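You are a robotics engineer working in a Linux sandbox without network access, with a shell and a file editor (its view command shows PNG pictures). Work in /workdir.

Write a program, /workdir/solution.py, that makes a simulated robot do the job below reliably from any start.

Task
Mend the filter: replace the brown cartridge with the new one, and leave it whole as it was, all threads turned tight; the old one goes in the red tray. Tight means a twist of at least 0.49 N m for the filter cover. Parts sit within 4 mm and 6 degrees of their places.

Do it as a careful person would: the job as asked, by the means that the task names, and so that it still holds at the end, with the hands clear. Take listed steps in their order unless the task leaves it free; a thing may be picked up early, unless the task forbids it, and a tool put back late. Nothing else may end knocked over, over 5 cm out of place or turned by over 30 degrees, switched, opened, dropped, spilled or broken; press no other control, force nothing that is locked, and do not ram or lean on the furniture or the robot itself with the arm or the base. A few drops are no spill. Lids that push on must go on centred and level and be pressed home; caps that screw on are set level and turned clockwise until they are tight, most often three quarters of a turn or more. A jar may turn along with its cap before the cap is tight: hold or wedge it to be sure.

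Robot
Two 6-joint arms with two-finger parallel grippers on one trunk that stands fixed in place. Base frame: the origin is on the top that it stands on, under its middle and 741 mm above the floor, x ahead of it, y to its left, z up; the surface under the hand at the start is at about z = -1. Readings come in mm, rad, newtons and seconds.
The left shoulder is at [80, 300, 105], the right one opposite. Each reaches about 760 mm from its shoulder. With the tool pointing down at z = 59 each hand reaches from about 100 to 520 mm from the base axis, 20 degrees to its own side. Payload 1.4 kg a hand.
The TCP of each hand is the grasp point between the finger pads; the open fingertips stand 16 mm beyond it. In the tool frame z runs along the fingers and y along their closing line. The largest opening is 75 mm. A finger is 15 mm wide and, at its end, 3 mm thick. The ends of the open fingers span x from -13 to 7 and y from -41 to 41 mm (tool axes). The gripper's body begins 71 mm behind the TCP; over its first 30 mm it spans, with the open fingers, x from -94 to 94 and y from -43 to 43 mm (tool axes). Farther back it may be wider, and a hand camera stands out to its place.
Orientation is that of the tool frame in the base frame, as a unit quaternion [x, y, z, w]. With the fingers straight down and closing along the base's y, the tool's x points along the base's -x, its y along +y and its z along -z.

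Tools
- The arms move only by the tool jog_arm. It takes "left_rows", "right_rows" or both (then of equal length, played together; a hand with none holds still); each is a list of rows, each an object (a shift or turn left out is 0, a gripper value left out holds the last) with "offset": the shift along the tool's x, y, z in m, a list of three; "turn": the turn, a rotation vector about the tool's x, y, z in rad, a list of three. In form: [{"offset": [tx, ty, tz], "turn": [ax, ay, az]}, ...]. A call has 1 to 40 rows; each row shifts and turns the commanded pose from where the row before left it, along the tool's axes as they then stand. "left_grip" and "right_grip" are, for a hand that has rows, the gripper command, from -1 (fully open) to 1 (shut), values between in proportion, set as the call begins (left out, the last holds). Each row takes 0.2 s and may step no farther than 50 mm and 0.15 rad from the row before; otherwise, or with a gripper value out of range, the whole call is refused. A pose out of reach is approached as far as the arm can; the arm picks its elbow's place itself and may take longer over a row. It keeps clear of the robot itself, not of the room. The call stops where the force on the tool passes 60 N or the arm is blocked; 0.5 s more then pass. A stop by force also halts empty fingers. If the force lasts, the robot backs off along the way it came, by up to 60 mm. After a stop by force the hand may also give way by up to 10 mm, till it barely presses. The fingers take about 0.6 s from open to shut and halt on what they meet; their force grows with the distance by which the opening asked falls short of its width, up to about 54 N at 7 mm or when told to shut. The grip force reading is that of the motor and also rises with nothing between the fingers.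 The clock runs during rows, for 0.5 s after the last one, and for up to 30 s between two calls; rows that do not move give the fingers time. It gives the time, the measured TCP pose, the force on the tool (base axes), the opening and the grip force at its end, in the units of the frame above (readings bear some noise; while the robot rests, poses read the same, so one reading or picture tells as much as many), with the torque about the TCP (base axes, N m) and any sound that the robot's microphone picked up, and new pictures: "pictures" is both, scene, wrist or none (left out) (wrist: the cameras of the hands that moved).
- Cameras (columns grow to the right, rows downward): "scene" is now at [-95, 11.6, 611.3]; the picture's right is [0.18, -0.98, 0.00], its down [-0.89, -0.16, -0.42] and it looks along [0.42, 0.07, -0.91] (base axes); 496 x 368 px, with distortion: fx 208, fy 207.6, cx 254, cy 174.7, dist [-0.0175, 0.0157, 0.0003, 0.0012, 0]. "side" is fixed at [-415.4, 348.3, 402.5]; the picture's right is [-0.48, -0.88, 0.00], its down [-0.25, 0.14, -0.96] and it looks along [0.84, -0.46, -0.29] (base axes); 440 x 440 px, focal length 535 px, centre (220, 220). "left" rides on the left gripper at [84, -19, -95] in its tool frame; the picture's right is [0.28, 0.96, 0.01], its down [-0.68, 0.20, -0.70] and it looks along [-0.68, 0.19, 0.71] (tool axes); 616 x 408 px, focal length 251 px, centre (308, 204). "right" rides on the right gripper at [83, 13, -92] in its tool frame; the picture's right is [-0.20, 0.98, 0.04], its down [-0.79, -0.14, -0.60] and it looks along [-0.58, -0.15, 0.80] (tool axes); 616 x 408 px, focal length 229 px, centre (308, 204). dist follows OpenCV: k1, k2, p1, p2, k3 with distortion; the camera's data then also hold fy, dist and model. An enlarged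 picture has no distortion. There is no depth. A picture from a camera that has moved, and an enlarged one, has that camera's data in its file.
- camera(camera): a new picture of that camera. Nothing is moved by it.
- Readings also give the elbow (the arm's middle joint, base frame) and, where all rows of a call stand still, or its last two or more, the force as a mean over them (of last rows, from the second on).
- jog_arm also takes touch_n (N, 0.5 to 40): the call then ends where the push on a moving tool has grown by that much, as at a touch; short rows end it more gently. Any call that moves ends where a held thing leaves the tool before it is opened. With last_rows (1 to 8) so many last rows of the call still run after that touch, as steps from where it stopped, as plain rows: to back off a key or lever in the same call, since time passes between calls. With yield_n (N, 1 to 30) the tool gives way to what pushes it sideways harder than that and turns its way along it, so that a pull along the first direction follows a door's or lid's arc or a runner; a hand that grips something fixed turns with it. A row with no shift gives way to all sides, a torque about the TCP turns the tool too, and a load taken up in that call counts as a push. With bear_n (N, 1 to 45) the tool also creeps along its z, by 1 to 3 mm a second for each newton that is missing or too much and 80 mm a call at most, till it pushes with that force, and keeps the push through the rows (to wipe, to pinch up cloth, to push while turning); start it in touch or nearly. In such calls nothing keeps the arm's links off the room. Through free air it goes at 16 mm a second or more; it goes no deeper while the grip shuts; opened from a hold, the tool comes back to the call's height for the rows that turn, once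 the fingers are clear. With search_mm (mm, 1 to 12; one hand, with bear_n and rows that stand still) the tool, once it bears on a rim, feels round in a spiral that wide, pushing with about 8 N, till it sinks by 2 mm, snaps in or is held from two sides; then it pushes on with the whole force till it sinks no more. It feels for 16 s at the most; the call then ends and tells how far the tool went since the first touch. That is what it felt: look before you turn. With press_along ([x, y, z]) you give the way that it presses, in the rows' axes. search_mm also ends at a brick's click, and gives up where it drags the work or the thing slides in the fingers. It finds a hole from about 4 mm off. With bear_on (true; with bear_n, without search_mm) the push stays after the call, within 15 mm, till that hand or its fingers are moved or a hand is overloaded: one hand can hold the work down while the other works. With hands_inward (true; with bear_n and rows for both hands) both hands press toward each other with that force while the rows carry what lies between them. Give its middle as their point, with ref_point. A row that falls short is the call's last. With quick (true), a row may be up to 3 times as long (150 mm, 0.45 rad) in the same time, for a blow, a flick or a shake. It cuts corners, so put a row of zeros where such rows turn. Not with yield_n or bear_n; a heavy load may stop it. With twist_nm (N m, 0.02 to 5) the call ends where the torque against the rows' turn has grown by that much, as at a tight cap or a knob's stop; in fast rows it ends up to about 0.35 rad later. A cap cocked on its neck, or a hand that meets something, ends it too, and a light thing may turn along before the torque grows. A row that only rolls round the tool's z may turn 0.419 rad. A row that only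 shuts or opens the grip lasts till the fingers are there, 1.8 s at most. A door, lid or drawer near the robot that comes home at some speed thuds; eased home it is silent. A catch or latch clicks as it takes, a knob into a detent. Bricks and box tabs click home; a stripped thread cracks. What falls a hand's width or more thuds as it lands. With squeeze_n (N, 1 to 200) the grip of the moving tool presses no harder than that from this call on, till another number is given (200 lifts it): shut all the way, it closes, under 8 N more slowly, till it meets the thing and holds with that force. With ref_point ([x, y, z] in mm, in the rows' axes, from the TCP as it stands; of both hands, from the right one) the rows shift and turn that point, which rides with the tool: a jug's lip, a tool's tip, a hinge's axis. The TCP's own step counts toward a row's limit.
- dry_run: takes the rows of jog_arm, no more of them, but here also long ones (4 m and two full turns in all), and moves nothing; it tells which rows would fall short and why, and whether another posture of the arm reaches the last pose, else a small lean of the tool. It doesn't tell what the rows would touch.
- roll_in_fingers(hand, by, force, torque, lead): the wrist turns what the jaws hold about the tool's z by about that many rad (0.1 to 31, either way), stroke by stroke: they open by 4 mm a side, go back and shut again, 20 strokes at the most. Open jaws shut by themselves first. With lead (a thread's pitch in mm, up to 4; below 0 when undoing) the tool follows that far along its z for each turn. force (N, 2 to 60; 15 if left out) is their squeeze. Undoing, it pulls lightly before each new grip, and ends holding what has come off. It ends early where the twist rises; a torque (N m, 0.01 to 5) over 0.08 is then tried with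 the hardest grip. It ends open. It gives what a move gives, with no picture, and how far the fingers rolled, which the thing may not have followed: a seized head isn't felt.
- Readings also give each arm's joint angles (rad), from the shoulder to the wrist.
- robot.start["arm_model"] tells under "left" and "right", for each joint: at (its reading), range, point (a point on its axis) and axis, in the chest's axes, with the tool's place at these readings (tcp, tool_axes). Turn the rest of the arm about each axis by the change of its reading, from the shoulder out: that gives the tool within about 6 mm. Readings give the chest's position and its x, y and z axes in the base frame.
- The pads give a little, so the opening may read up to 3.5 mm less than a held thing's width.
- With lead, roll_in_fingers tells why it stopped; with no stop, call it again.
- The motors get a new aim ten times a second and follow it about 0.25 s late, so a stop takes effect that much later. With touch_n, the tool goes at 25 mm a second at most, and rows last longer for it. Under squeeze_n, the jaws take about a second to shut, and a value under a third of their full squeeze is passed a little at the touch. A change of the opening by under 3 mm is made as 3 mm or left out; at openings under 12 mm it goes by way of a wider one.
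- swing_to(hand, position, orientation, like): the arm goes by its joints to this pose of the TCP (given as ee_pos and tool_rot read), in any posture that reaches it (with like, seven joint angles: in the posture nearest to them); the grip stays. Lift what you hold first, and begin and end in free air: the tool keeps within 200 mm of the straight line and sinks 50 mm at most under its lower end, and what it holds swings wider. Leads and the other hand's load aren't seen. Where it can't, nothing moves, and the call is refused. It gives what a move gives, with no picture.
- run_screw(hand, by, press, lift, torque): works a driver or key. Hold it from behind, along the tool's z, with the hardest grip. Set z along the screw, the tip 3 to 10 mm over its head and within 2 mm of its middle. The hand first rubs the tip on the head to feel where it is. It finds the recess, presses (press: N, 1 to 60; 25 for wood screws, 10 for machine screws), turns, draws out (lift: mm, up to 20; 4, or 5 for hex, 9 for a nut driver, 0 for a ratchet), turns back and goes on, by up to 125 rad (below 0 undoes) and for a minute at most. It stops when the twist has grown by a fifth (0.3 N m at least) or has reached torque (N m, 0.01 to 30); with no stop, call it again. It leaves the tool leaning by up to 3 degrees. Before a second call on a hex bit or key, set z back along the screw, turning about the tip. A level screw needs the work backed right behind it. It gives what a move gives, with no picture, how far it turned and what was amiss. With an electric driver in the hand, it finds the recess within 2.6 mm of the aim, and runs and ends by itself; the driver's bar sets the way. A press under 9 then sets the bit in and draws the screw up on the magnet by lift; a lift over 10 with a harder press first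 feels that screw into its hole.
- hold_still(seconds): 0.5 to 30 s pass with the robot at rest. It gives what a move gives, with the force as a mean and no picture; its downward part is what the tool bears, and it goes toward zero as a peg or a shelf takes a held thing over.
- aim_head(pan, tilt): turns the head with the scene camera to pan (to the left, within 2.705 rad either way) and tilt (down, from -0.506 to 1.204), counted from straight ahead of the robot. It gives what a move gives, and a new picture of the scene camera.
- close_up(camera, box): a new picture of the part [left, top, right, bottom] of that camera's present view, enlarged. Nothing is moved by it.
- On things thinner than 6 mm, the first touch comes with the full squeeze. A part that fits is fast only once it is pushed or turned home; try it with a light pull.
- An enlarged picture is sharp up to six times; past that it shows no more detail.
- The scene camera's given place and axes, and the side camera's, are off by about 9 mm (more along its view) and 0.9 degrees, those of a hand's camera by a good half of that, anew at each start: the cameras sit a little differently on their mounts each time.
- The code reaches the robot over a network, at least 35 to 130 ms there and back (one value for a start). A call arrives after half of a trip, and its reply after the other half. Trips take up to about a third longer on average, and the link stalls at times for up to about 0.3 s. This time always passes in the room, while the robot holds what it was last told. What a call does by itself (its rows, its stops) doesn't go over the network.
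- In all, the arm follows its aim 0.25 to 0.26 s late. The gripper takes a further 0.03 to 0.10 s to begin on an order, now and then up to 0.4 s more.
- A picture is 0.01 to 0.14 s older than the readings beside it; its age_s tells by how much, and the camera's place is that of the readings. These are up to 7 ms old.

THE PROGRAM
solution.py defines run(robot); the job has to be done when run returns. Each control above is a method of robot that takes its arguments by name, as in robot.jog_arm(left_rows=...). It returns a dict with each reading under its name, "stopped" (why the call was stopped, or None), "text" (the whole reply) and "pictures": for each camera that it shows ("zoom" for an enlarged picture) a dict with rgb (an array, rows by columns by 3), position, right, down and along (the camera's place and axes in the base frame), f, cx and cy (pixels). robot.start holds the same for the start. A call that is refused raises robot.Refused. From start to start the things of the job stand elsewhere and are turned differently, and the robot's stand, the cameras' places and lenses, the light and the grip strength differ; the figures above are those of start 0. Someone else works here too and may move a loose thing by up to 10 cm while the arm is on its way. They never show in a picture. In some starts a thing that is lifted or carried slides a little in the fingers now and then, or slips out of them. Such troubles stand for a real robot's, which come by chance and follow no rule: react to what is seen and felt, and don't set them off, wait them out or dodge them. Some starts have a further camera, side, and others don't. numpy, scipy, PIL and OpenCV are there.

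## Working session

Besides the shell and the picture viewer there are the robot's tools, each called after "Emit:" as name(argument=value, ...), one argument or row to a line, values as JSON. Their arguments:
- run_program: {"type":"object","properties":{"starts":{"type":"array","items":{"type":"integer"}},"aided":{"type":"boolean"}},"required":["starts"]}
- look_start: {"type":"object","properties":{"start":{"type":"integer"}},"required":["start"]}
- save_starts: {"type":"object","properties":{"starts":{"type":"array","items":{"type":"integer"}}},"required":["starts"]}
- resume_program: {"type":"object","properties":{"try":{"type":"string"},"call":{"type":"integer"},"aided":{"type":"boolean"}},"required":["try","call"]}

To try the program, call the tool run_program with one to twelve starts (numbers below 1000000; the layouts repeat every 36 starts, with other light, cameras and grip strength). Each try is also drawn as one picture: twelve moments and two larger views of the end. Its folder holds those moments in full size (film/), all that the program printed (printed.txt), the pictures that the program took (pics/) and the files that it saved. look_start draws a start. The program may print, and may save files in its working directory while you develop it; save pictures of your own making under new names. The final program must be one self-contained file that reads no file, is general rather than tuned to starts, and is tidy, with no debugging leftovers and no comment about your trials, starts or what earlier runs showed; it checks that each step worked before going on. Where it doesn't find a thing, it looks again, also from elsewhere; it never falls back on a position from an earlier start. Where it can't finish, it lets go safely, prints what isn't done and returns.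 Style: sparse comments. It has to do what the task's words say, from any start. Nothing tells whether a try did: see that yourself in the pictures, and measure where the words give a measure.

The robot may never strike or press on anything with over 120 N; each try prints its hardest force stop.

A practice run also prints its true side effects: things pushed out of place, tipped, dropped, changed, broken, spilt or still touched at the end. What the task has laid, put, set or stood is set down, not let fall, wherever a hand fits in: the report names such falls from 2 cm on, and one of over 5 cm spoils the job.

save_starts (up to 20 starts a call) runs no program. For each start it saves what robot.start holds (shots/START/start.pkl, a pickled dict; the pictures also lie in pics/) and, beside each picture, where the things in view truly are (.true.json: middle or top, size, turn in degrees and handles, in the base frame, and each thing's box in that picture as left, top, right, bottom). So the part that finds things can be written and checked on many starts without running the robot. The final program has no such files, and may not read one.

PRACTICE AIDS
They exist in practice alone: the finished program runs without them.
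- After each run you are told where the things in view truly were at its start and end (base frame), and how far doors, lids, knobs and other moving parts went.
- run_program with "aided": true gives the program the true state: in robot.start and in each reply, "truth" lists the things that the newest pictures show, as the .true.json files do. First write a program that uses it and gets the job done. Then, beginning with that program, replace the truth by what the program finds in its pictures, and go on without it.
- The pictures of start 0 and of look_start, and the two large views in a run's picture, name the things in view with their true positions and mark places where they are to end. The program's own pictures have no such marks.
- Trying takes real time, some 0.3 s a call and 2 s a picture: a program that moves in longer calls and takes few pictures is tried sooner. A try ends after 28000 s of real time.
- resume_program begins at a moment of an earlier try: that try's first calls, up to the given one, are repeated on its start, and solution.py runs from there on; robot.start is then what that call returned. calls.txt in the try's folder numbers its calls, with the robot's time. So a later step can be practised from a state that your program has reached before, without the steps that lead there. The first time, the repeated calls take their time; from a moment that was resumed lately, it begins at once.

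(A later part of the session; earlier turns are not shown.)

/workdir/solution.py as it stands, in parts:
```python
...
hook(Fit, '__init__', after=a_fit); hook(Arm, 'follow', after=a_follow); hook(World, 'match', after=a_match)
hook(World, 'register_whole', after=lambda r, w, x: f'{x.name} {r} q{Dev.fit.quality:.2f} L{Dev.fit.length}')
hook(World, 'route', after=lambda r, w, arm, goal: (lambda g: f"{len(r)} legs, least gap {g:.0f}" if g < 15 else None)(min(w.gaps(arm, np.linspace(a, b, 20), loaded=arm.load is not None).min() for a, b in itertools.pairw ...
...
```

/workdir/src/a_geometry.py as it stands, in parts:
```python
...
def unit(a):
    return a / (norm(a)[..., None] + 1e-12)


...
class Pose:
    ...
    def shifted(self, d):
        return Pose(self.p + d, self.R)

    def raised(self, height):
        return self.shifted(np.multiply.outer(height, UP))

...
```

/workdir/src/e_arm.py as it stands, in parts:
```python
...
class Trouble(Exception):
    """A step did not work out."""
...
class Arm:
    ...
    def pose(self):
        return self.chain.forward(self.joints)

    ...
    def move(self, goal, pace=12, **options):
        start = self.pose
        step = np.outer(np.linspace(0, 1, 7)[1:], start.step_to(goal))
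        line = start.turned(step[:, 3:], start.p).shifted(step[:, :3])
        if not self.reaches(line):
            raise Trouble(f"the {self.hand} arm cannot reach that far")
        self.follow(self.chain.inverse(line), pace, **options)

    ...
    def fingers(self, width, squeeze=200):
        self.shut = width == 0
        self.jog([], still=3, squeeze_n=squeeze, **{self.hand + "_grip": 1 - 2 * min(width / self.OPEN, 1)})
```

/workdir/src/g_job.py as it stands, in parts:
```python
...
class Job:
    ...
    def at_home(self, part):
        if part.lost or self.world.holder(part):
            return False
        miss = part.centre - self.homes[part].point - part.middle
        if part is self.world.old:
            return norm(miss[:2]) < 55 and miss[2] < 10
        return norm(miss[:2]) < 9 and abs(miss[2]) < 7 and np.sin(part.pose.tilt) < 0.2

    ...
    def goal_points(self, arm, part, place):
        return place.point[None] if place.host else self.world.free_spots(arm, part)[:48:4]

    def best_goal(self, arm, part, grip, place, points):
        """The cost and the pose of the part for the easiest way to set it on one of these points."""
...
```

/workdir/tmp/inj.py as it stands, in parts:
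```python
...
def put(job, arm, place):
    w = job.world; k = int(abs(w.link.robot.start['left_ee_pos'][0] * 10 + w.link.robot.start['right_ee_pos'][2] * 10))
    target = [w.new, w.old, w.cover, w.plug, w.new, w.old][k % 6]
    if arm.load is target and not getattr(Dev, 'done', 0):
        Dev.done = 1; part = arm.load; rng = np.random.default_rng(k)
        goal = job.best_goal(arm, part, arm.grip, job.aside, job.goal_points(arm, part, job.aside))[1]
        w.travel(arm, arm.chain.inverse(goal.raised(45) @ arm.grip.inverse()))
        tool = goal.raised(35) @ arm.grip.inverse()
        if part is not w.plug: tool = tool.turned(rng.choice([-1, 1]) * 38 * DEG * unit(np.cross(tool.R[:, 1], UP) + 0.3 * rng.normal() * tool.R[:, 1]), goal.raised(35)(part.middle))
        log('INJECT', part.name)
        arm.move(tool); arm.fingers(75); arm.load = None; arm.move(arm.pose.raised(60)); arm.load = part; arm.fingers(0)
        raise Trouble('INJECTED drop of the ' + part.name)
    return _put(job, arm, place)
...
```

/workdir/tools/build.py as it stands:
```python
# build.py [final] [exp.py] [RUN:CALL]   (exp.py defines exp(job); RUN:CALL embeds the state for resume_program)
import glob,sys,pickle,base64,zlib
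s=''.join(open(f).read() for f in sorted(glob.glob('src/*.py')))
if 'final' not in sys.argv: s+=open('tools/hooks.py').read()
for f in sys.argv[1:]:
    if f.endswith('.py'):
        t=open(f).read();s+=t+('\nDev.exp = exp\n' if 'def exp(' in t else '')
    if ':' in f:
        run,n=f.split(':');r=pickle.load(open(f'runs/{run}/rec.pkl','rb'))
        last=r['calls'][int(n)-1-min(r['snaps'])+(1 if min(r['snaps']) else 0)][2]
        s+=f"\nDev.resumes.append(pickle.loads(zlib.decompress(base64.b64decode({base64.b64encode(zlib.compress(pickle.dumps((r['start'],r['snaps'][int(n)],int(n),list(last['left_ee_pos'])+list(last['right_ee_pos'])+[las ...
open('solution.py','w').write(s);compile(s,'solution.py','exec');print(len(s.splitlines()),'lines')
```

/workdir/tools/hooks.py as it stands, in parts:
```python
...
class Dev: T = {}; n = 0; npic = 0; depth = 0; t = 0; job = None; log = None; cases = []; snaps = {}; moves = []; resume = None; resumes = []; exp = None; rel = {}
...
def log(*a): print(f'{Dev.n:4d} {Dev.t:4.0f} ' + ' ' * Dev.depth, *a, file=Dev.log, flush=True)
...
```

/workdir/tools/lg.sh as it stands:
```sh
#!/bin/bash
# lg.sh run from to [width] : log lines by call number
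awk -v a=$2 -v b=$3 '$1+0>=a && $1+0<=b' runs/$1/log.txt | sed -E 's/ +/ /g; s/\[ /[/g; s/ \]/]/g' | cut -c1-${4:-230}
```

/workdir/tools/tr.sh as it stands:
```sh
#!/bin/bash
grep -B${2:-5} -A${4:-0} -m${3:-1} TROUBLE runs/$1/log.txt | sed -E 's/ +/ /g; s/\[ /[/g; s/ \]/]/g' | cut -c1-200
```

```bash
cd /workdir && sed -i "s/hook(World, 'register_whole', after=lambda r, w, x: /hook(World, 'register_whole', after=lambda r, w, x, *a: /" tools/hooks.py && tools/tr.sh 030_start145 14 1 22 | cut -c1-175; for r in 151 153; do echo; tools/tr.sh 030_start$r 4 1 0 | cut -c1-175; done; grep "MOVED" runs/030*/log.txt | cut -c6-150
```

```text
 274 503 fingers> l 75 -> 74.4 force 0.1 at[297.4 300.4 304.0] 
 275 506 follow> l[304 118 180] az-30 ln35 e[-1.2 0.3 -4.2]0.4 F[1 2 2] Tz-0.08 w74 
 276 506 match> filter left ok q0.85 L330 d[0.3 2.7 -0.7][0.3 0.3 0.5] at[330.9 106.0 18.7] y92 t0.4 
 276 506 match> old cartridge left ok q0.98 L376 d[-1.0 1.0 -0.5][0.0 0.3 0.0] at[329.9 103.9 79.5] y90 t0.3 T[333 110 80] y-89 t0 
 277 508 follow> l[327 106 134] az-30 ln35 e[-0.1 0.7 -2.2]0.3 F[-1 -1 4] Tz0.09 w74 
 278 508 match> filter left ok q0.89 L374 d[-0.6 -0.9 0.0][-0.0 0.1 0.1] at[330.2 102.0 19.5] y91 t0.2 
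 278 508 match> old cartridge left ok q0.90 L358 d[-0.3 -0.4 0.6][-0.1 -0.2 0.0] at[329.5 103.5 80.1] y90 t0.1 T[333 110 80] y-89 t0 
 279 510 follow> l[328 106 136] az-30 ln35 e[1.5 1.0 -1.3]0.1 F[-0 1 -3] Tz-0.1 w74 
 280 511 follow> l[326 105 121] az-30 ln35 e[-0.6 0.1 -0.6]0.3 F[3 -3 2] Tz-0.07 w74 
 281 513 fingers> l 0 -> 54.4 force 43.6 at[326.5 104.9 121.6] 
 281 513 comes_up left
 282 515 follow> l[325 105 166] az-29 ln35 e[-1.1 -0.2 -0.1]0.4 F[-3 4 -5] Tz-0.06 w54 B[328 104 125] T[331 109 125] y-89 t0 
 282 515 comes_up> True 
 283 517 TEXT ['stopped in row 2 (left hand): the held thing left the tool; the commanded pose is now the measured one']
 283 517 TROUBLE the left arm fell short: stopped in row 2 (left hand): the held thing left the tool; the commanded pose is now the measured one
 283 517 withdraw left
 286 522 follow> l[299 299 301] az-0 ln55 e[-0.7 -0.9 1.1]0.3 F[2 -2 -4] Tz0.07 w0 
 286 522 withdraw right
 287 524 review 
 289 524 match> leaflet scene ok q0.92 L1286 d[0.2 0.2 -0.2][-0.0 0.2 -0.0] at[628.9 229.9 129.6] y-1 t0.3 T[628 240 130] y-90 t0 
 291 524 match> red tray scene ok q0.92 L610 d[-0.0 -0.1 0.2][-0.0 0.0 -0.0] at[249.8 311.1 15.4] y69 t0.7 T[252 315 15] y-109 t0 
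 293 524 match> cover scene ok q0.90 L956 d[-0.2 -0.1 0.2][-0.0 -0.0 0.1] at[431.1 279.1 78.0] y-16 t0.2 T[430 286 78] y165 t0 
 295 524 match> old cartridge scene ok q0.96 L382 d[0.1 -2.0 -0.2][0.1 0.1 -0.0] at[329.6 101.6 79.9] y90 t0.2 T[333 108 80] y-98 t0 
 297 524 match> new cartridge scene ok q0.98 L516 d[-0.0 -0.0 0.2][-0.0 -0.0 -0.0] at[168.7 -50.1 60.5] y0 t0.5 T[175 -46 60] y-39 t0 
 299 524 match> guide plug scene ok q0.92 L246 d[-0.2 0.1 0.0][-0.0 -0.0 -0.0] at[295.1 -95.6 11.1] y90 t0.1 T[302 -90 11] y-88 t0 
 300 524 carry old cartridge
 300 524 take old cartridge
 300 524 grasp left old cartridge
 301 528 fingers> l 75 -> 74.4 force 0.1 at[299.5 298.9 300.8] 
 302 532 follow> l[321 130 182] az-75 ln35 e[-1.6 -0.2 -1.4]0.2 F[-4 3 -5] Tz0.07 w74 
 303 532 match> filter left ok q0.76 L254 d[0.5 -0.1 0.0][-0.0 -0.1 -0.1] at[331.3 102.9 19.5] y91 t0.1 
 303 532 match> old cartridge left ok q0.99 L378 d[0.7 -0.0 -0.8][0.2 -0.2 -0.0] at[330.3 101.6 79.0] y90 t0.2 T[333 108 80] y-98 t0 
 304 534 follow> l[328 105 136] az-75 ln35 e[-1.0 0.1 -0.3]0.2 F[1 0 3] Tz-0.09 w74 
 305 534 match> filter left ok q0.81 L286 d[-0.6 -1.2 -0.0][-0.2 0.1 -0.1] at[330.2 101.8 19.5] y91 t0.2 
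 305 534 match> old cartridge left ok q0.92 L368 d[-0.2 -0.2 0.8][-0.3 -0.1 -0.0] at[330.0 101.4 80.0] y90 t0.1 T[333 108 80] y-98 t0 
 306 536 follow> l[328 105 122] az-75 ln35 e[-0.6 0.0 0.2]0.2 F[1 0 3] Tz0.07 w74 
 307 538 fingers> l 0 -> 54.0 force 44.4 at[328.9 104.3 122.0] 

 187 367 comes_up left
 188 368 follow> l[334 -59 206] az-50 ln54 e[-2.6 3.6 -5.7]1.3 F[-2 5 -7] Tz-0.1 w16 B[338 -64 129] T[341 -60 130] y130 t1 
 188 368 comes_up> True 
 189 370 TEXT ['stopped in row 6 (left hand): the held thing left the tool; the commanded pose is now the measured one']
 189 370 TROUBLE the cover slipped out of the left hand

 186 370 comes_up left
 187 371 follow> l[371 -87 211] az-53 ln60 e[-0.2 0.2 -0.8]0.1 F[1 0 -7] Tz-0.11 w16 B[375 -94 133] T[367 -95 134] y124 t1 
 187 371 comes_up> True 
 188 374 TEXT ['stopped in row 6 (left hand): the held thing left the tool; the commanded pose is now the measured one']
 188 374 TROUBLE the cover slipped out of the left hand
030_start145/log.txt: 242  468     !! MOVED brown cartridge [335 108 80] -> [341 104 85] tilt 9
030_start145/log.txt: 243  469     !! MOVED brown cartridge [341 104 85] -> [333 110 80] tilt 0
030_start151/log.txt: 256  448     !! MOVED brown cartridge [346 -64 79] -> [350 -70 81] tilt 7
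030_start151/log.txt: 257  450     !! MOVED brown cartridge [350 -70 81] -> [343 -62 80] tilt 2
030_start151/log.txt: 258  451     !! MOVED brown cartridge [343 -62 80] -> [347 -66 79] tilt 0
030_start152/log.txt: 200  399    !! MOVED filter cover [312 389 72] -> [311 393 72] tilt 1
030_start152/log.txt: 202  402    !! MOVED filter cover [311 393 72] -> [310 399 71] tilt 0
030_start152/log.txt: 224  423     !! MOVED brown cartridge [336 9 73] -> [343 2 76] tilt 8
030_start152/log.txt: 225  425     !! MOVED brown cartridge [343 2 76] -> [337 9 73] tilt 0
030_start153/log.txt: 308  515    !! MOVED brown cartridge [295 181 63] -> [299 179 63] tilt 0
```

```bash
cd /workdir
cat > tmp/inj2.py <<'EOF'

_put = Job.put
def put(job, arm, place):
    w = job.world; k = int(abs(w.link.robot.start['left_ee_pos'][0] * 10 + w.link.robot.start['right_ee_pos'][2] * 10))
    if arm.load is w.plug and not getattr(Dev, 'done', 0):
        Dev.done = 1; part = arm.load; rng = np.random.default_rng(k)
        goal = job.best_goal(arm, part, arm.grip, job.aside, job.goal_points(arm, part, job.aside))[1]
        d = [0, 8, 60, 130][k % 4]
        log('INJECT', part.name, d)
        arm.move(arm.pose.shifted(d * unit((goal.p - arm.pose.p) * [1, 1, 0]))); arm.fingers(75); arm.load = None; arm.move(arm.pose.raised(10)); arm.load = part; arm.fingers(0)
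        raise Trouble('INJECTED drop of the ' + part.name)
    return _put(job, arm, place)
Job.put = put
_step = Job.step
def step(job):
    if job.surveyed and job.at_home(job.world.new) and job.at_home(job.world.plug): raise RuntimeError('STOP plug home')
    return _step(job)
Job.step = step
EOF
python3 tools/build.py tmp/inj2.py; cat tmp/p3.py | cut -c1-200; cat tools/offline.py | cut -c1-200
```

```text
1917 lines
exec(open('tools/offline.py').read())
rng=np.random.default_rng(1)
for name in sys.argv[1:]:
  res=[]
  for st in SHOTS:
    J,w=setup(st);part=getattr(w,name)
    a,hold,width=J.best_hold(w.cover,J.aside,145);w.cover.pose=J.best_goal(a,w.cover,hold.inverse(),J.aside,J.goal_points(a,w.cover,J.aside))[1]
    a,hold,width=J.best_hold(w.plug,J.aside,45);w.plug.pose=J.best_goal(a,w.plug,hold.inverse(),J.aside,J.goal_points(a,w.plug,J.aside))[1]
    for p in (w.old,w.new,w.plug):
        if p is part: break
        p.pose=Pose(J.homes[p].point)
    origin=part.pose.p*[1,1,0]+w.table*UP
    for k in range(2):
        for _ in range(200):
            part.pose=part.fallen[rng.integers(len(part.fallen))];part.pose=part.pose.shifted(origin+np.r_[rng.normal(size=2)*(40+_),0]-part.centre*[1,1,0])
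            if min(t.gap(part.pose(part.corners)).min() for t in w.standing() if t is not part)>3 and min(norm((part.centre-a.foot)[:2]) for a in w.arms)>150: break
        r=''
        for place in (J.homes[part],J.aside):
            c=J.best_hold(part,place,35)
            if c: r=f"{'H' if place.host else 'a'}{180-np.arccos(-abs(c[1].axis[2]))/DEG:.0f}";break
        res.append(r or f"--({part.centre[0]:.0f},{part.centre[1]:.0f},b{bearing(part.pose.axis)/DEG:.0f},t{part.pose.tilt/DEG:.0f})")
  print(name,sum(r[0]!='-' for r in res),len(res),' '.join(res))
exec(open('tools/dev.py').read())
class R: Refused=KeyError
def setup(st):
    s,T=shot(st);r=R();r.start=s;J=Job(r);w=J.world
    for th,n in ((w.cover,'filter cover'),(w.plug,'yellow guide plug'),(w.old,'brown cartridge'),(w.new,'cartridge'),(w.tray,'red tray')): th.pose=tpose(T[n]);th.lost=False
    w.leaflet.pose=tpose(T['leaflet'])@Pose(R=about(UP,np.pi/2));w.survey.state[:4]=[*w.cover.pose.p[:2],w.tray.pose.p[2],w.cover.pose.yaw];w.base.pose=w.survey.base(w.survey.state)
    for a in w.arms: setq(w,a,a.rest)
    w.overview=w.view('scene',s['pictures']['scene'])
    return J,w
def setq(w,a,q,width=None):
    P=a.chain.forward(q);w.link.readings[a.hand+'_ee_pos']=P.p;w.link.readings[a.hand+'_tool_rot']=Rotation.from_matrix(P.R).as_quat()
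    if width: w.link.readings[a.hand+'_gripper_width']=width
```

Emit:
run_program(
  starts=[121,155,156,157,159,160,161,162,163,180],
  aided=true,
)

```text
start 121: the program ran to its end; ended at 585 s after 424 calls; force stops 0; side effects: none; picture: runs/031_start121/film.png
truly, at the start (base frame, mm): cartridge middle [226.0, -68.0, 57.0], turned -49.0 degrees; yellow guide plug middle [322.0, -57.0, 143.0], turned -96.0 degrees; filter cover middle [322.0, -57.0, 106.0], turned -96.0 degrees; brown cartridge middle [322.0, -57.0, 77.0], turned -96.0 degrees; scrap top [244.0, 232.0, -1.0], turned -122.0 degrees; red tray middle [244.0, 232.0, 12.0], turned -122.0 degrees; leaflet middle [614.0, -85.0, 127.0], turned -100.0 degrees
truly, at the end (base frame, mm): cartridge middle [323.0, -58.0, 77.0], turned -49.0 degrees; yellow guide plug middle [473.0, -248.0, 10.0], turned -163.0 degrees; filter cover middle [331.0, 406.0, 76.0], turned -162.0 degrees; brown cartridge middle [243.0, 232.0, 61.0], turned -36.0 degrees; scrap top [244.0, 232.0, -1.0], turned -122.0 degrees; red tray middle [244.0, 232.0, 12.0], turned -122.0 degrees; leaflet middle [614.0, -85.0, 127.0], turned -100.0 degrees
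Mishap: INJECTED drop of the guide plug.
Mishap: no hand can get at the guide plug.
Mishap: no hand can get at the guide plug.
Mishap: no hand can get at the guide plug.
Mishap: no hand can get at the guide plug.
Mishap: no hand can get at the guide plug.
Mishap: no hand can get at the guide plug.
Not done: the guide plug is not on the new cartridge; the cover is not screwed on tight.

start 155: the program ran to its end; ended at 634 s after 409 calls; force stops 0; side effects: none; picture: runs/031_start155/film.png
truly, at the start (base frame, mm): cartridge middle [238.0, -348.0, 62.0], turned 139.0 degrees; yellow guide plug middle [383.0, -165.0, 148.0], turned -81.0 degrees; filter cover middle [383.0, -165.0, 111.0], turned -81.0 degrees; brown cartridge middle [383.0, -165.0, 82.0], turned -81.0 degrees; scrap top [213.0, 103.0, 3.0], turned -73.0 degrees; leaflet middle [556.0, -89.0, 132.0], turned -83.0 degrees; red tray middle [213.0, 103.0, 17.0], turned -73.0 degrees
truly, at the end (base frame, mm): cartridge middle [384.0, -164.0, 82.0], turned -147.0 degrees; yellow guide plug middle [386.0, -164.0, 148.0], turned -180.0 degrees; filter cover middle [187.0, -104.0, 80.0], turned 105.0 degrees; brown cartridge middle [216.0, 102.0, 66.0], turned -48.0 degrees; scrap top [213.0, 103.0, 3.0], turned -73.0 degrees; leaflet middle [556.0, -89.0, 132.0], turned -83.0 degrees; red tray middle [213.0, 103.0, 17.0], turned -73.0 degrees
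Mishap: the left arm fell short: held up.
Mishap: INJECTED drop of the guide plug.
CRASH RuntimeError: STOP plug home

start 156: the program ran to its end; ended at 573 s after 368 calls; force stops 0; side effects: none; picture: runs/031_start156/film.png
truly, at the start (base frame, mm): cartridge middle [371.0, -235.0, 59.0], turned 153.0 degrees; yellow guide plug middle [324.0, -34.0, 144.0], turned -100.0 degrees; filter cover middle [324.0, -34.0, 107.0], turned -100.0 degrees; brown cartridge middle [324.0, -34.0, 78.0], turned -100.0 degrees; scrap top [227.0, 180.0, 0.0], turned -59.0 degrees; leaflet middle [556.0, -132.0, 128.0], turned -99.0 degrees; red tray middle [227.0, 180.0, 13.0], turned -59.0 degrees
truly, at the end (base frame, mm): cartridge middle [325.0, -32.0, 78.0], turned -177.0 degrees; yellow guide plug middle [326.0, -33.0, 144.0], turned -115.0 degrees; filter cover middle [363.0, 335.0, 77.0], turned 180.0 degrees; brown cartridge middle [228.0, 174.0, 62.0], turned -85.0 degrees; scrap top [227.0, 180.0, 0.0], turned -59.0 degrees; leaflet middle [556.0, -132.0, 128.0], turned -99.0 degrees; red tray middle [227.0, 180.0, 13.0], turned -59.0 degrees
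Mishap: INJECTED drop of the guide plug.
CRASH RuntimeError: STOP plug home

start 157: the program ran to its end; ended at 572 s after 406 calls; force stops 0; side effects: none; picture: runs/031_start157/film.png
truly, at the start (base frame, mm): cartridge middle [226.0, -68.0, 57.0], turned -49.0 degrees; yellow guide plug middle [322.0, -57.0, 143.0], turned -96.0 degrees; filter cover middle [322.0, -57.0, 106.0], turned -96.0 degrees; brown cartridge middle [322.0, -57.0, 77.0], turned -96.0 degrees; scrap top [244.0, 232.0, -1.0], turned -122.0 degrees; red tray middle [244.0, 232.0, 12.0], turned -122.0 degrees; leaflet middle [614.0, -85.0, 127.0], turned -100.0 degrees
truly, at the end (base frame, mm): cartridge middle [323.0, -58.0, 77.0], turned -49.0 degrees; yellow guide plug middle [314.0, -154.0, 10.0], turned 174.0 degrees; filter cover middle [351.0, 387.0, 76.0], turned -164.0 degrees; brown cartridge middle [247.0, 229.0, 61.0], turned -59.0 degrees; scrap top [244.0, 231.0, -1.0], turned -122.0 degrees; red tray middle [244.0, 231.0, 12.0], turned -122.0 degrees; leaflet middle [614.0, -85.0, 127.0], turned -100.0 degrees
Mishap: INJECTED drop of the guide plug.
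Mishap: no hand can get at the guide plug.
Mishap: no hand can get at the guide plug.
Mishap: no hand can get at the guide plug.
Mishap: no hand can get at the guide plug.
Mishap: no hand can get at the guide plug.
Mishap: no hand can get at the guide plug.
Not done: the guide plug is not on the new cartridge; the cover is not screwed on tight.

start 159: the program ran to its end; ended at 687 s after 436 calls; force stops 0; side effects: none; picture: runs/031_start159/film.png
truly, at the start (base frame, mm): cartridge middle [128.0, -215.0, 54.0], turned 88.0 degrees; yellow guide plug middle [318.0, -78.0, 140.0], turned -100.0 degrees; filter cover middle [318.0, -78.0, 102.0], turned -100.0 degrees; brown cartridge middle [318.0, -78.0, 74.0], turned -100.0 degrees; scrap top [233.0, 104.0, -5.0], turned -121.0 degrees; red tray middle [233.0, 104.0, 9.0], turned -121.0 degrees; leaflet middle [571.0, -43.0, 124.0], turned -92.0 degrees
truly, at the end (base frame, mm): cartridge middle [317.0, -79.0, 74.0], turned 180.0 degrees; yellow guide plug middle [318.0, -78.0, 140.0], turned -113.0 degrees; filter cover middle [406.0, 321.0, 72.0], turned 111.0 degrees; brown cartridge middle [236.0, 101.0, 58.0], turned -89.0 degrees; scrap top [233.0, 104.0, -5.0], turned -121.0 degrees; red tray middle [233.0, 104.0, 9.0], turned -121.0 degrees; leaflet middle [571.0, -43.0, 124.0], turned -92.0 degrees
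Mishap: INJECTED drop of the guide plug.
Mishap: the left arm fell short: stopped in row 5 (left hand): the held thing left the tool; the commanded pose is now the measured one.
CRASH RuntimeError: STOP plug home

start 160: the program ran to its end; ended at 663 s after 476 calls; force stops 0; side effects: none; picture: runs/031_start160/film.png
truly, at the start (base frame, mm): cartridge middle [292.0, -188.0, 61.0], turned 144.0 degrees; yellow guide plug middle [302.0, -73.0, 147.0], turned -104.0 degrees; filter cover middle [302.0, -73.0, 110.0], turned -104.0 degrees; brown cartridge middle [302.0, -73.0, 81.0], turned -104.0 degrees; scrap top [267.0, 138.0, 3.0], turned -119.0 degrees; red tray middle [267.0, 138.0, 16.0], turned -119.0 degrees; leaflet middle [581.0, -50.0, 131.0], turned -106.0 degrees
truly, at the end (base frame, mm): cartridge middle [303.0, -72.0, 81.0], turned 137.0 degrees; yellow guide plug middle [502.0, -345.0, 12.0], turned -85.0 degrees; filter cover middle [352.0, 319.0, 80.0], turned -180.0 degrees; brown cartridge middle [270.0, 136.0, 65.0], turned -105.0 degrees; scrap top [267.0, 138.0, 3.0], turned -119.0 degrees; red tray middle [267.0, 138.0, 16.0], turned -119.0 degrees; leaflet middle [581.0, -50.0, 131.0], turned -106.0 degrees
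Mishap: INJECTED drop of the guide plug.
Mishap: the right hand did not get hold of the guide plug.
Mishap: the right hand did not get hold of the guide plug.
Mishap: the right hand did not get hold of the guide plug.
Mishap: the right hand did not get hold of the guide plug.
Mishap: the right hand did not get hold of the guide plug.
Mishap: the right hand did not get hold of the guide plug.
Not done: the guide plug is not on the new cartridge; the cover is not screwed on tight.

start 161: the program ran to its end; ended at 603 s after 391 calls; force stops 0; side effects: none; picture: runs/031_start161/film.png
truly, at the start (base frame, mm): cartridge middle [321.0, -106.0, 55.0], turned 44.0 degrees; yellow guide plug middle [370.0, 84.0, 141.0], turned -90.0 degrees; filter cover middle [370.0, 84.0, 104.0], turned -90.0 degrees; brown cartridge middle [370.0, 84.0, 75.0], turned -90.0 degrees; scrap top [331.0, 338.0, -3.0], turned -89.0 degrees; red tray middle [331.0, 338.0, 10.0], turned -89.0 degrees; leaflet middle [595.0, 165.0, 125.0], turned -91.0 degrees
truly, at the end (base frame, mm): cartridge middle [371.0, 83.0, 75.0], turned 59.0 degrees; yellow guide plug middle [371.0, 83.0, 141.0], turned -179.0 degrees; filter cover middle [143.0, 94.0, 74.0], turned 136.0 degrees; brown cartridge middle [333.0, 338.0, 59.0], turned -49.0 degrees; scrap top [331.0, 338.0, -3.0], turned -89.0 degrees; leaflet middle [595.0, 165.0, 125.0], turned -91.0 degrees; red tray middle [331.0, 338.0, 10.0], turned -89.0 degrees
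Mishap: INJECTED drop of the guide plug.
CRASH RuntimeError: STOP plug home

start 162: the program ran to its end; ended at 613 s after 398 calls; force stops 0; side effects: none; picture: runs/031_start162/film.png
truly, at the start (base frame, mm): cartridge middle [250.0, -77.0, 62.0], turned -157.0 degrees; yellow guide plug middle [364.0, 59.0, 148.0], turned -95.0 degrees; filter cover middle [364.0, 59.0, 111.0], turned -95.0 degrees; brown cartridge middle [364.0, 59.0, 82.0], turned -95.0 degrees; scrap top [259.0, 297.0, 3.0], turned -56.0 degrees; red tray middle [259.0, 297.0, 17.0], turned -56.0 degrees; leaflet middle [638.0, 133.0, 132.0], turned -103.0 degrees
truly, at the end (base frame, mm): cartridge middle [366.0, 59.0, 82.0], turned -158.0 degrees; yellow guide plug middle [365.0, 58.0, 148.0], turned -48.0 degrees; filter cover middle [411.0, 403.0, 80.0], turned -165.0 degrees; brown cartridge middle [264.0, 298.0, 66.0], turned -20.0 degrees; scrap top [259.0, 297.0, 3.0], turned -56.0 degrees; red tray middle [259.0, 297.0, 17.0], turned -56.0 degrees; leaflet middle [638.0, 133.0, 132.0], turned -103.0 degrees
Mishap: INJECTED drop of the guide plug.
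CRASH RuntimeError: STOP plug home

start 163: the program ran to its end; ended at 584 s after 361 calls; force stops 0; side effects: none; picture: runs/031_start163/film.png
truly, at the start (base frame, mm): cartridge middle [147.0, -194.0, 58.0], turned 176.0 degrees; yellow guide plug middle [251.0, -56.0, 144.0], turned -124.0 degrees; filter cover middle [251.0, -56.0, 107.0], turned -124.0 degrees; brown cartridge middle [251.0, -56.0, 78.0], turned -124.0 degrees; scrap top [358.0, 212.0, -1.0], turned -170.0 degrees; red tray middle [358.0, 212.0, 13.0], turned -170.0 degrees; leaflet middle [515.0, -128.0, 128.0], turned -122.0 degrees
truly, at the end (base frame, mm): cartridge middle [252.0, -56.0, 78.0], turned -155.0 degrees; yellow guide plug middle [252.0, -57.0, 144.0], turned -79.0 degrees; filter cover middle [296.0, 398.0, 76.0], turned -151.0 degrees; brown cartridge middle [363.0, 207.0, 62.0], turned -55.0 degrees; scrap top [358.0, 212.0, -1.0], turned -170.0 degrees; red tray middle [358.0, 212.0, 13.0], turned -170.0 degrees; leaflet middle [515.0, -128.0, 128.0], turned -122.0 degrees
Mishap: INJECTED drop of the guide plug.
CRASH RuntimeError: STOP plug home

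start 180: the program ran to its end; ended at 736 s after 516 calls; force stops 0; side effects: none; picture: runs/031_start180/film.png
truly, at the start (base frame, mm): cartridge middle [459.0, -264.0, 61.0], turned -91.0 degrees; yellow guide plug middle [306.0, -27.0, 147.0], turned -58.0 degrees; filter cover middle [306.0, -27.0, 110.0], turned -58.0 degrees; brown cartridge middle [306.0, -27.0, 81.0], turned -58.0 degrees; scrap top [215.0, 205.0, 3.0], turned -73.0 degrees; red tray middle [215.0, 205.0, 16.0], turned -73.0 degrees; leaflet middle [542.0, -39.0, 132.0], turned -64.0 degrees
truly, at the end (base frame, mm): cartridge middle [307.0, -26.0, 81.0], turned -47.0 degrees; yellow guide plug middle [308.0, -25.0, 147.0], turned -89.0 degrees; filter cover middle [384.0, 340.0, 80.0], turned -180.0 degrees; brown cartridge middle [216.0, 209.0, 65.0], turned -72.0 degrees; scrap top [215.0, 205.0, 3.0], turned -73.0 degrees; leaflet middle [542.0, -39.0, 132.0], turned -64.0 degrees; red tray middle [215.0, 205.0, 16.0], turned -73.0 degrees
Mishap: the left hand's camera does not make out the filter.
Mishap: INJECTED drop of the guide plug.
Mishap: the guide plug is not where it was.
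Mishap: the right arm fell short: stopped in row 2 (right hand): the held thing left the tool; the commanded pose is now the measured one.
Mishap: the old cartridge slipped out of the left hand.
CRASH RuntimeError: STOP plug home
```

```bash
cd /workdir && for r in 121 155 156 157 159 160 161 162 163 180; do echo "== $r"; grep -A60 -m1 INJECT runs/031_start$r/log.txt | grep "INJECT guide\|match> guide plug.* ok\|carry" | head -3 | sed -E 's/ +/ /g' | cut -c1-160; done; echo; tools/tr.sh 031_start155 6 1 3 | cut -c1-170; echo; grep -B5 -A12 -m1 "held thing" runs/031_start159/log.txt | grep -v "leaflet\|tray" | sed -E 's/ +/ /g' | cut -c1-160
```

```text
== 121
 231 444 INJECT guide plug 60
 270 465 match> guide plug scene ok q0.79 L162 d[-1.9 -3.3 -0.4][-1.0 5.3 -1.2] at[473.1 -260.8 10.8] y179 t151.3 T[473 -248 10] y-163 t157 
 272 470 carry old cartridge
== 155
 243 451 INJECT guide plug 0
 260 462 match> guide plug scene ok q0.90 L240 d[1.4 -0.7 0.3][-0.1 -0.2 -0.0] at[389.9 -165.5 145.6] y97 t0.2 T[383 -165 148] y-82 t0 
 261 462 carry guide plug
== 156
 231 430 INJECT guide plug 130
 252 445 match> guide plug scene ok q0.90 L242 d[0.1 1.4 0.1][-0.0 -0.2 -0.0] at[322.6 -161.1 8.6] y-0 t0.2 T[316 -159 9] y-100 t0 
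 253 445 carry old cartridge
== 157
 232 440 INJECT guide plug 130
 256 455 match> guide plug scene ok q0.86 L214 d[-1.3 -3.4 -0.7][9.4 26.6 11.7] at[313.8 -160.9 9.6] y-172 t165.8 T[314 -154 10] y174 t167 
 257 455 carry old cartridge
== 159
 232 460 INJECT guide plug 0
 249 472 match> guide plug scene ok q0.93 L252 d[-1.5 0.1 -0.0][0.1 -0.1 -0.0] at[311.0 -77.4 143.9] y90 t0.1 T[318 -78 140] y-101 t0 
 250 472 carry guide plug
== 160
 229 433 INJECT guide plug 130
 250 448 match> guide plug scene ok q0.82 L220 d[-4.7 4.5 -0.1][-0.2 -0.3 0.0] at[507.8 -348.0 13.0] y0 t0.4 T[502 -342 12] y-83 t180 
 251 448 carry old cartridge
== 161
 229 427 INJECT guide plug 0
 246 440 match> guide plug scene ok q1.00 L268 d[4.9 -1.6 0.4][0.0 -0.2 0.0] at[379.8 81.4 138.3] y165 t0.3 T[370 84 141] y-91 t0 
 247 440 carry guide plug
== 162
 232 433 INJECT guide plug 8
 249 444 match> guide plug scene ok q0.97 L260 d[-1.6 -0.9 0.0][-0.1 -0.2 -0.0] at[379.1 51.4 148.2] y90 t0.3 T[364 58 151] y-109 t2 
 250 444 carry guide plug
== 163
 238 460 INJECT guide plug 130
 259 475 match> guide plug scene ok q0.95 L254 d[1.2 -0.5 0.2][-0.1 -0.2 -0.0] at[283.7 -188.0 10.4] y-0 t0.2 T[288 -187 9] y-124 t0 
 260 475 carry old cartridge
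== 180
 256 468 INJECT guide plug 8
 273 479 match> guide plug scene ok q0.61 L164 d[2.3 -1.6 0.1][0.1 -0.1 -0.0] at[313.1 -31.2 143.6] y67 t0.0 T[304 -27 150] y-61 t5 
 274 479 carry guide plug

 186 377 fingers> l 0 -> 15.9 force 57.3 at[391.9 -154.1 190.1] 
 187 380 follow> l[385 -155 192] az-59 ln78 e[2.4 0.5 1.3]0.3 F[5 -5 2] Tz-0.16 w16 
 187 380 turn> 46 -> 45.8 T[383 -165 121] y120 t0 
 187 380 comes_up left
 188 382 follow> l[386 -155 198] az-59 ln77 e[0.6 0.4 -11.6]1.4 F[0 1 -7] Tz-0.1 w16 B[389 -164 125] T[382 -164 125] y120 t1 
 188 382 comes_up> True 
 189 383 TROUBLE the left arm fell short: held up
 189 383 withdraw left
 191 384 match> cover left NO q0.73 L136 d[1.4 1.0 1.0][-0.1 -0.1 -0.3] at[386.7 -158.8 130.8] y-59 t2.9 T[379 -159 129] y120 t3 
 191 384 match> cover left NO q0.62 L112 d[3.3 -4.8 -3.6][-4.4 -1.3 -0.2] at[380.6 -151.4 126.4] y-59 t10.7 T[379 -159 129] y120 t3 

 339 575 follow> l[123 -212 117] az-104 ln54 e[0.1 0.2 -1.0]0.5 F[-1 8 -1] Tz-0.12 w75 
 340 575 match> new cartridge left ok q0.79 L302 d[0.3 0.5 0.9][-0.7 0.3 -0.0] at[121.4 -218.9 64.2] y-0 t0.3 T[128 -215 54] y88 t0 
 341 577 follow> l[123 -211 102] az-105 ln55 e[-0.3 0.5 -2.1]0.7 F[0 0 4] Tz0.08 w75 
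 342 579 fingers> l 0 -> 53.2 force 41.1 at[123.2 -211.1 101.4] 
 343 580 follow> l[124 -212 115] az-105 ln55 e[0.8 -0.8 -4.8]0.4 F[-2 -1 -4] Tz0.06 w53 B[122 -220 77] T[128 -215 65] y88 t1 
 344 582 TEXT ['stopped in row 5 (left hand): the held thing left the tool; the commanded pose is now the measured one']
 344 582 TROUBLE the left arm fell short: stopped in row 5 (left hand): the held thing left the tool; the commanded pose is now the measured one
 344 582 withdraw left
 347 586 follow> l[133 -177 195] az-105 ln56 e[-0.7 -0.1 1.1]0.1 F[-0 0 -3] Tz0.05 w0 
 348 592 follow> l[298 300 297] az0 ln55 e[-2.0 0.4 -2.8]0.3 F[2 -0 3] Tz-0.11 w0 
 348 592 withdraw right
 349 593 review 
 355 593 match> cover scene ok q0.89 L974 d[-0.6 -0.3 0.8][0.0 -0.0 0.1] at[354.2 258.4 72.0] y0 t0.2 T[356 258 72] y-180 t0 
 357 593 match> old cartridge scene ok q0.93 L446 d[-0.0 0.0 0.2][0.1 -0.1 -0.0] at[231.8 100.0 58.8] y106 t0.4 T[236 101 58] y-89 t0 
 359 593 match> new cartridge scene ok q0.67 L352 d[1.6 -3.0 -0.4][-0.6 -0.4 -0.0] at[123.0 -221.8 63.8] y-0 t1.0 T[131 -223 54] y87 t0 
 361 593 match> guide plug scene ok q0.92 L246 d[-0.2 -0.2 0.3][-0.0 -0.2 -0.2] at[292.0 403.1 4.4] y179 t0.9 T[294 401 5] y-10 t0 
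```

```bash
cd /workdir && tools/lg.sh 031_start180 1 34 150 | grep -v "leaflet\|tray\|new cart" | head -16; grep -B4 -A1 "TROUBLE the\|MOVED" runs/031_start180/log.txt | tail -n +7 | sed -E 's/ +/ /g' | cut -c1-150 | head -60;  grep -B7 -m1 "TROUBLE the right hand" runs/031_start160/log.txt | sed -E 's/ +/ /g' | cut -c1-160
```

```text
 3 4 follow> l[399 292 165] az1 ln14 e[-1.1 0.1 -3.9]1.1 F[5 2 2] Tz-0.05 w75 
 5 7 follow> r[402 -293 170] az-1 ln14 e[0.6 -0.8 -3.7]0.9 F[5 -0 3] Tz0.1 w75 
 7 7 register_whole> scene True q0.64 L1114.0 
 7 7 match> filter scene NO q0.39 L310 d[-0.3 -0.2 1.0][-0.1 0.1 0.0] at[302.5 -37.6 26.8] y67 t0.1 
 7 7 match> cover scene ok q0.82 L734 d[0.0 0.1 0.2][-0.3 -0.1 -5.8] at[302.9 -37.3 115.5] y122 t0.3 T[306 -27 110] y-58 t0 
 14 23 follow> l[299 299 299] az-0 ln55 e[-1.2 -1.1 -1.3]0.2 F[1 -3 4] Tz0.07 w75 
 15 26 follow> r[299 -298 300] az0 ln55 e[-1.3 1.9 0.4]0.3 F[1 2 4] Tz-0.1 w75 
 21 26 calibrate left
 23 41 follow> l[238 48 153] az-57 ln25 e[-2.2 -1.9 -0.1]1.7 F[-0 1 4] Tz-0.07 w75 
 24 41 register_whole> left False q0.39 L582.0 
 25 45 follow> l[207 8 155] az-25 ln25 e[0.6 0.6 0.9]0.2 F[-1 6 -3] Tz-0.05 w75 
 26 45 register_whole> left False q0.45 L674.0 
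 27 50 follow> l[292 70 152] az-85 ln24 e[1.0 1.4 -1.6]1.3 F[-1 0 -1] Tz0.07 w75 
 28 50 register_whole> left False q0.60 L832.0 
 29 57 follow> l[299 301 299] az0 ln55 e[-0.6 0.9 -1.0]0.3 F[1 -2 3] Tz-0.08 w75 
 29 57 TROUBLE the left hand's camera does not make out the filter
--
 274 479 grasp left guide plug
 275 485 follow> l[289 -12 224] az-37 ln35 e[-0.7 1.0 -1.3]0.5 F[-2 5 -4] Tz-0.09 w48 
 276 485 match> filter left NO q0.32 L56 d[0.4 1.2 -0.2][0.1 0.0 0.1] at[312.2 -29.4 20.3] y68 t0.1 
 276 485 match> guide plug left NO q0.41 L92 d[2.1 -0.3 1.6][-0.8 -0.1 -0.0] at[315.2 -31.4 145.1] y67 t0.7 T[304 -27 150] y-61 t5 
 276 485 TROUBLE the guide plug is not where it was
 276 485 withdraw left
--
 338 553 comes_up right
 339 555 follow> r[308 -37 161] az54 ln43 e[-1.3 -1.0 -4.9]1.0 F[0 -1 -5] Tz0.08 w54 B[311 -33 121] T[304 -31 120] y-58 t1 
 339 555 comes_up> True 
 340 557 TEXT ['stopped in row 2 (right hand): the held thing left the tool; the commanded pose is now the measured one']
 340 557 TROUBLE the right arm fell short: stopped in row 2 (right hand): the held thing left the tool; the commanded pose is now the measured one
 340 557 withdraw left
--
 364 576 follow> l[309 -29 124] az-23 ln34 e[-0.3 -0.1 0.5]0.8 F[1 -1 3] Tz0.04 w75 
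 365 578 fingers> l 0 -> 54.2 force 42.1 at[309.6 -29.4 124.0] 
 365 578 comes_up left
 366 582 TEXT ['stopped in row 10 (left hand): the held thing left the tool; the commanded pose is now the measured one']
 366 582 TROUBLE the old cartridge slipped out of the left hand
 366 582 withdraw left
 333 536 match> guide plug right ok q0.90 L232 d[-10.1 -1.6 1.0][-0.8 -0.2 -0.0] at[498.4 -351.7 13.8] y-0 t1.5 T[502 -342 12] y-83 t180 
 334 538 follow> r[496 -351 47] az-16 ln36 e[1.4 -0.5 -1.0]0.2 F[1 1 3] Tz0.01 w50 
 335 538 match> guide plug right ok q0.80 L196 d[-1.7 1.5 1.1][0.0 0.7 -0.1] at[496.7 -350.3 14.9] y-0 t1.2 T[502 -342 12] y-83 t180 
 336 539 follow> r[492 -350 46] az-17 ln35 e[-1.8 -0.9 -3.3]0.6 F[0 -2 -3] Tz0.13 w50 
 337 540 follow> r[493 -349 48] az-17 ln35 e[-0.6 0.2 -1.0]0.5 F[-0 -1 -4] Tz-0.11 w50 
 338 542 follow> r[493 -348 35] az-16 ln35 e[-0.6 1.0 1.0]0.3 F[-0 -0 3] Tz-0.03 w50 
 339 544 fingers> r 0 -> 24.2 force 41.3 at[493.8 -348.3 35.0] 
 339 544 TROUBLE the right hand did not get hold of the guide plug
```

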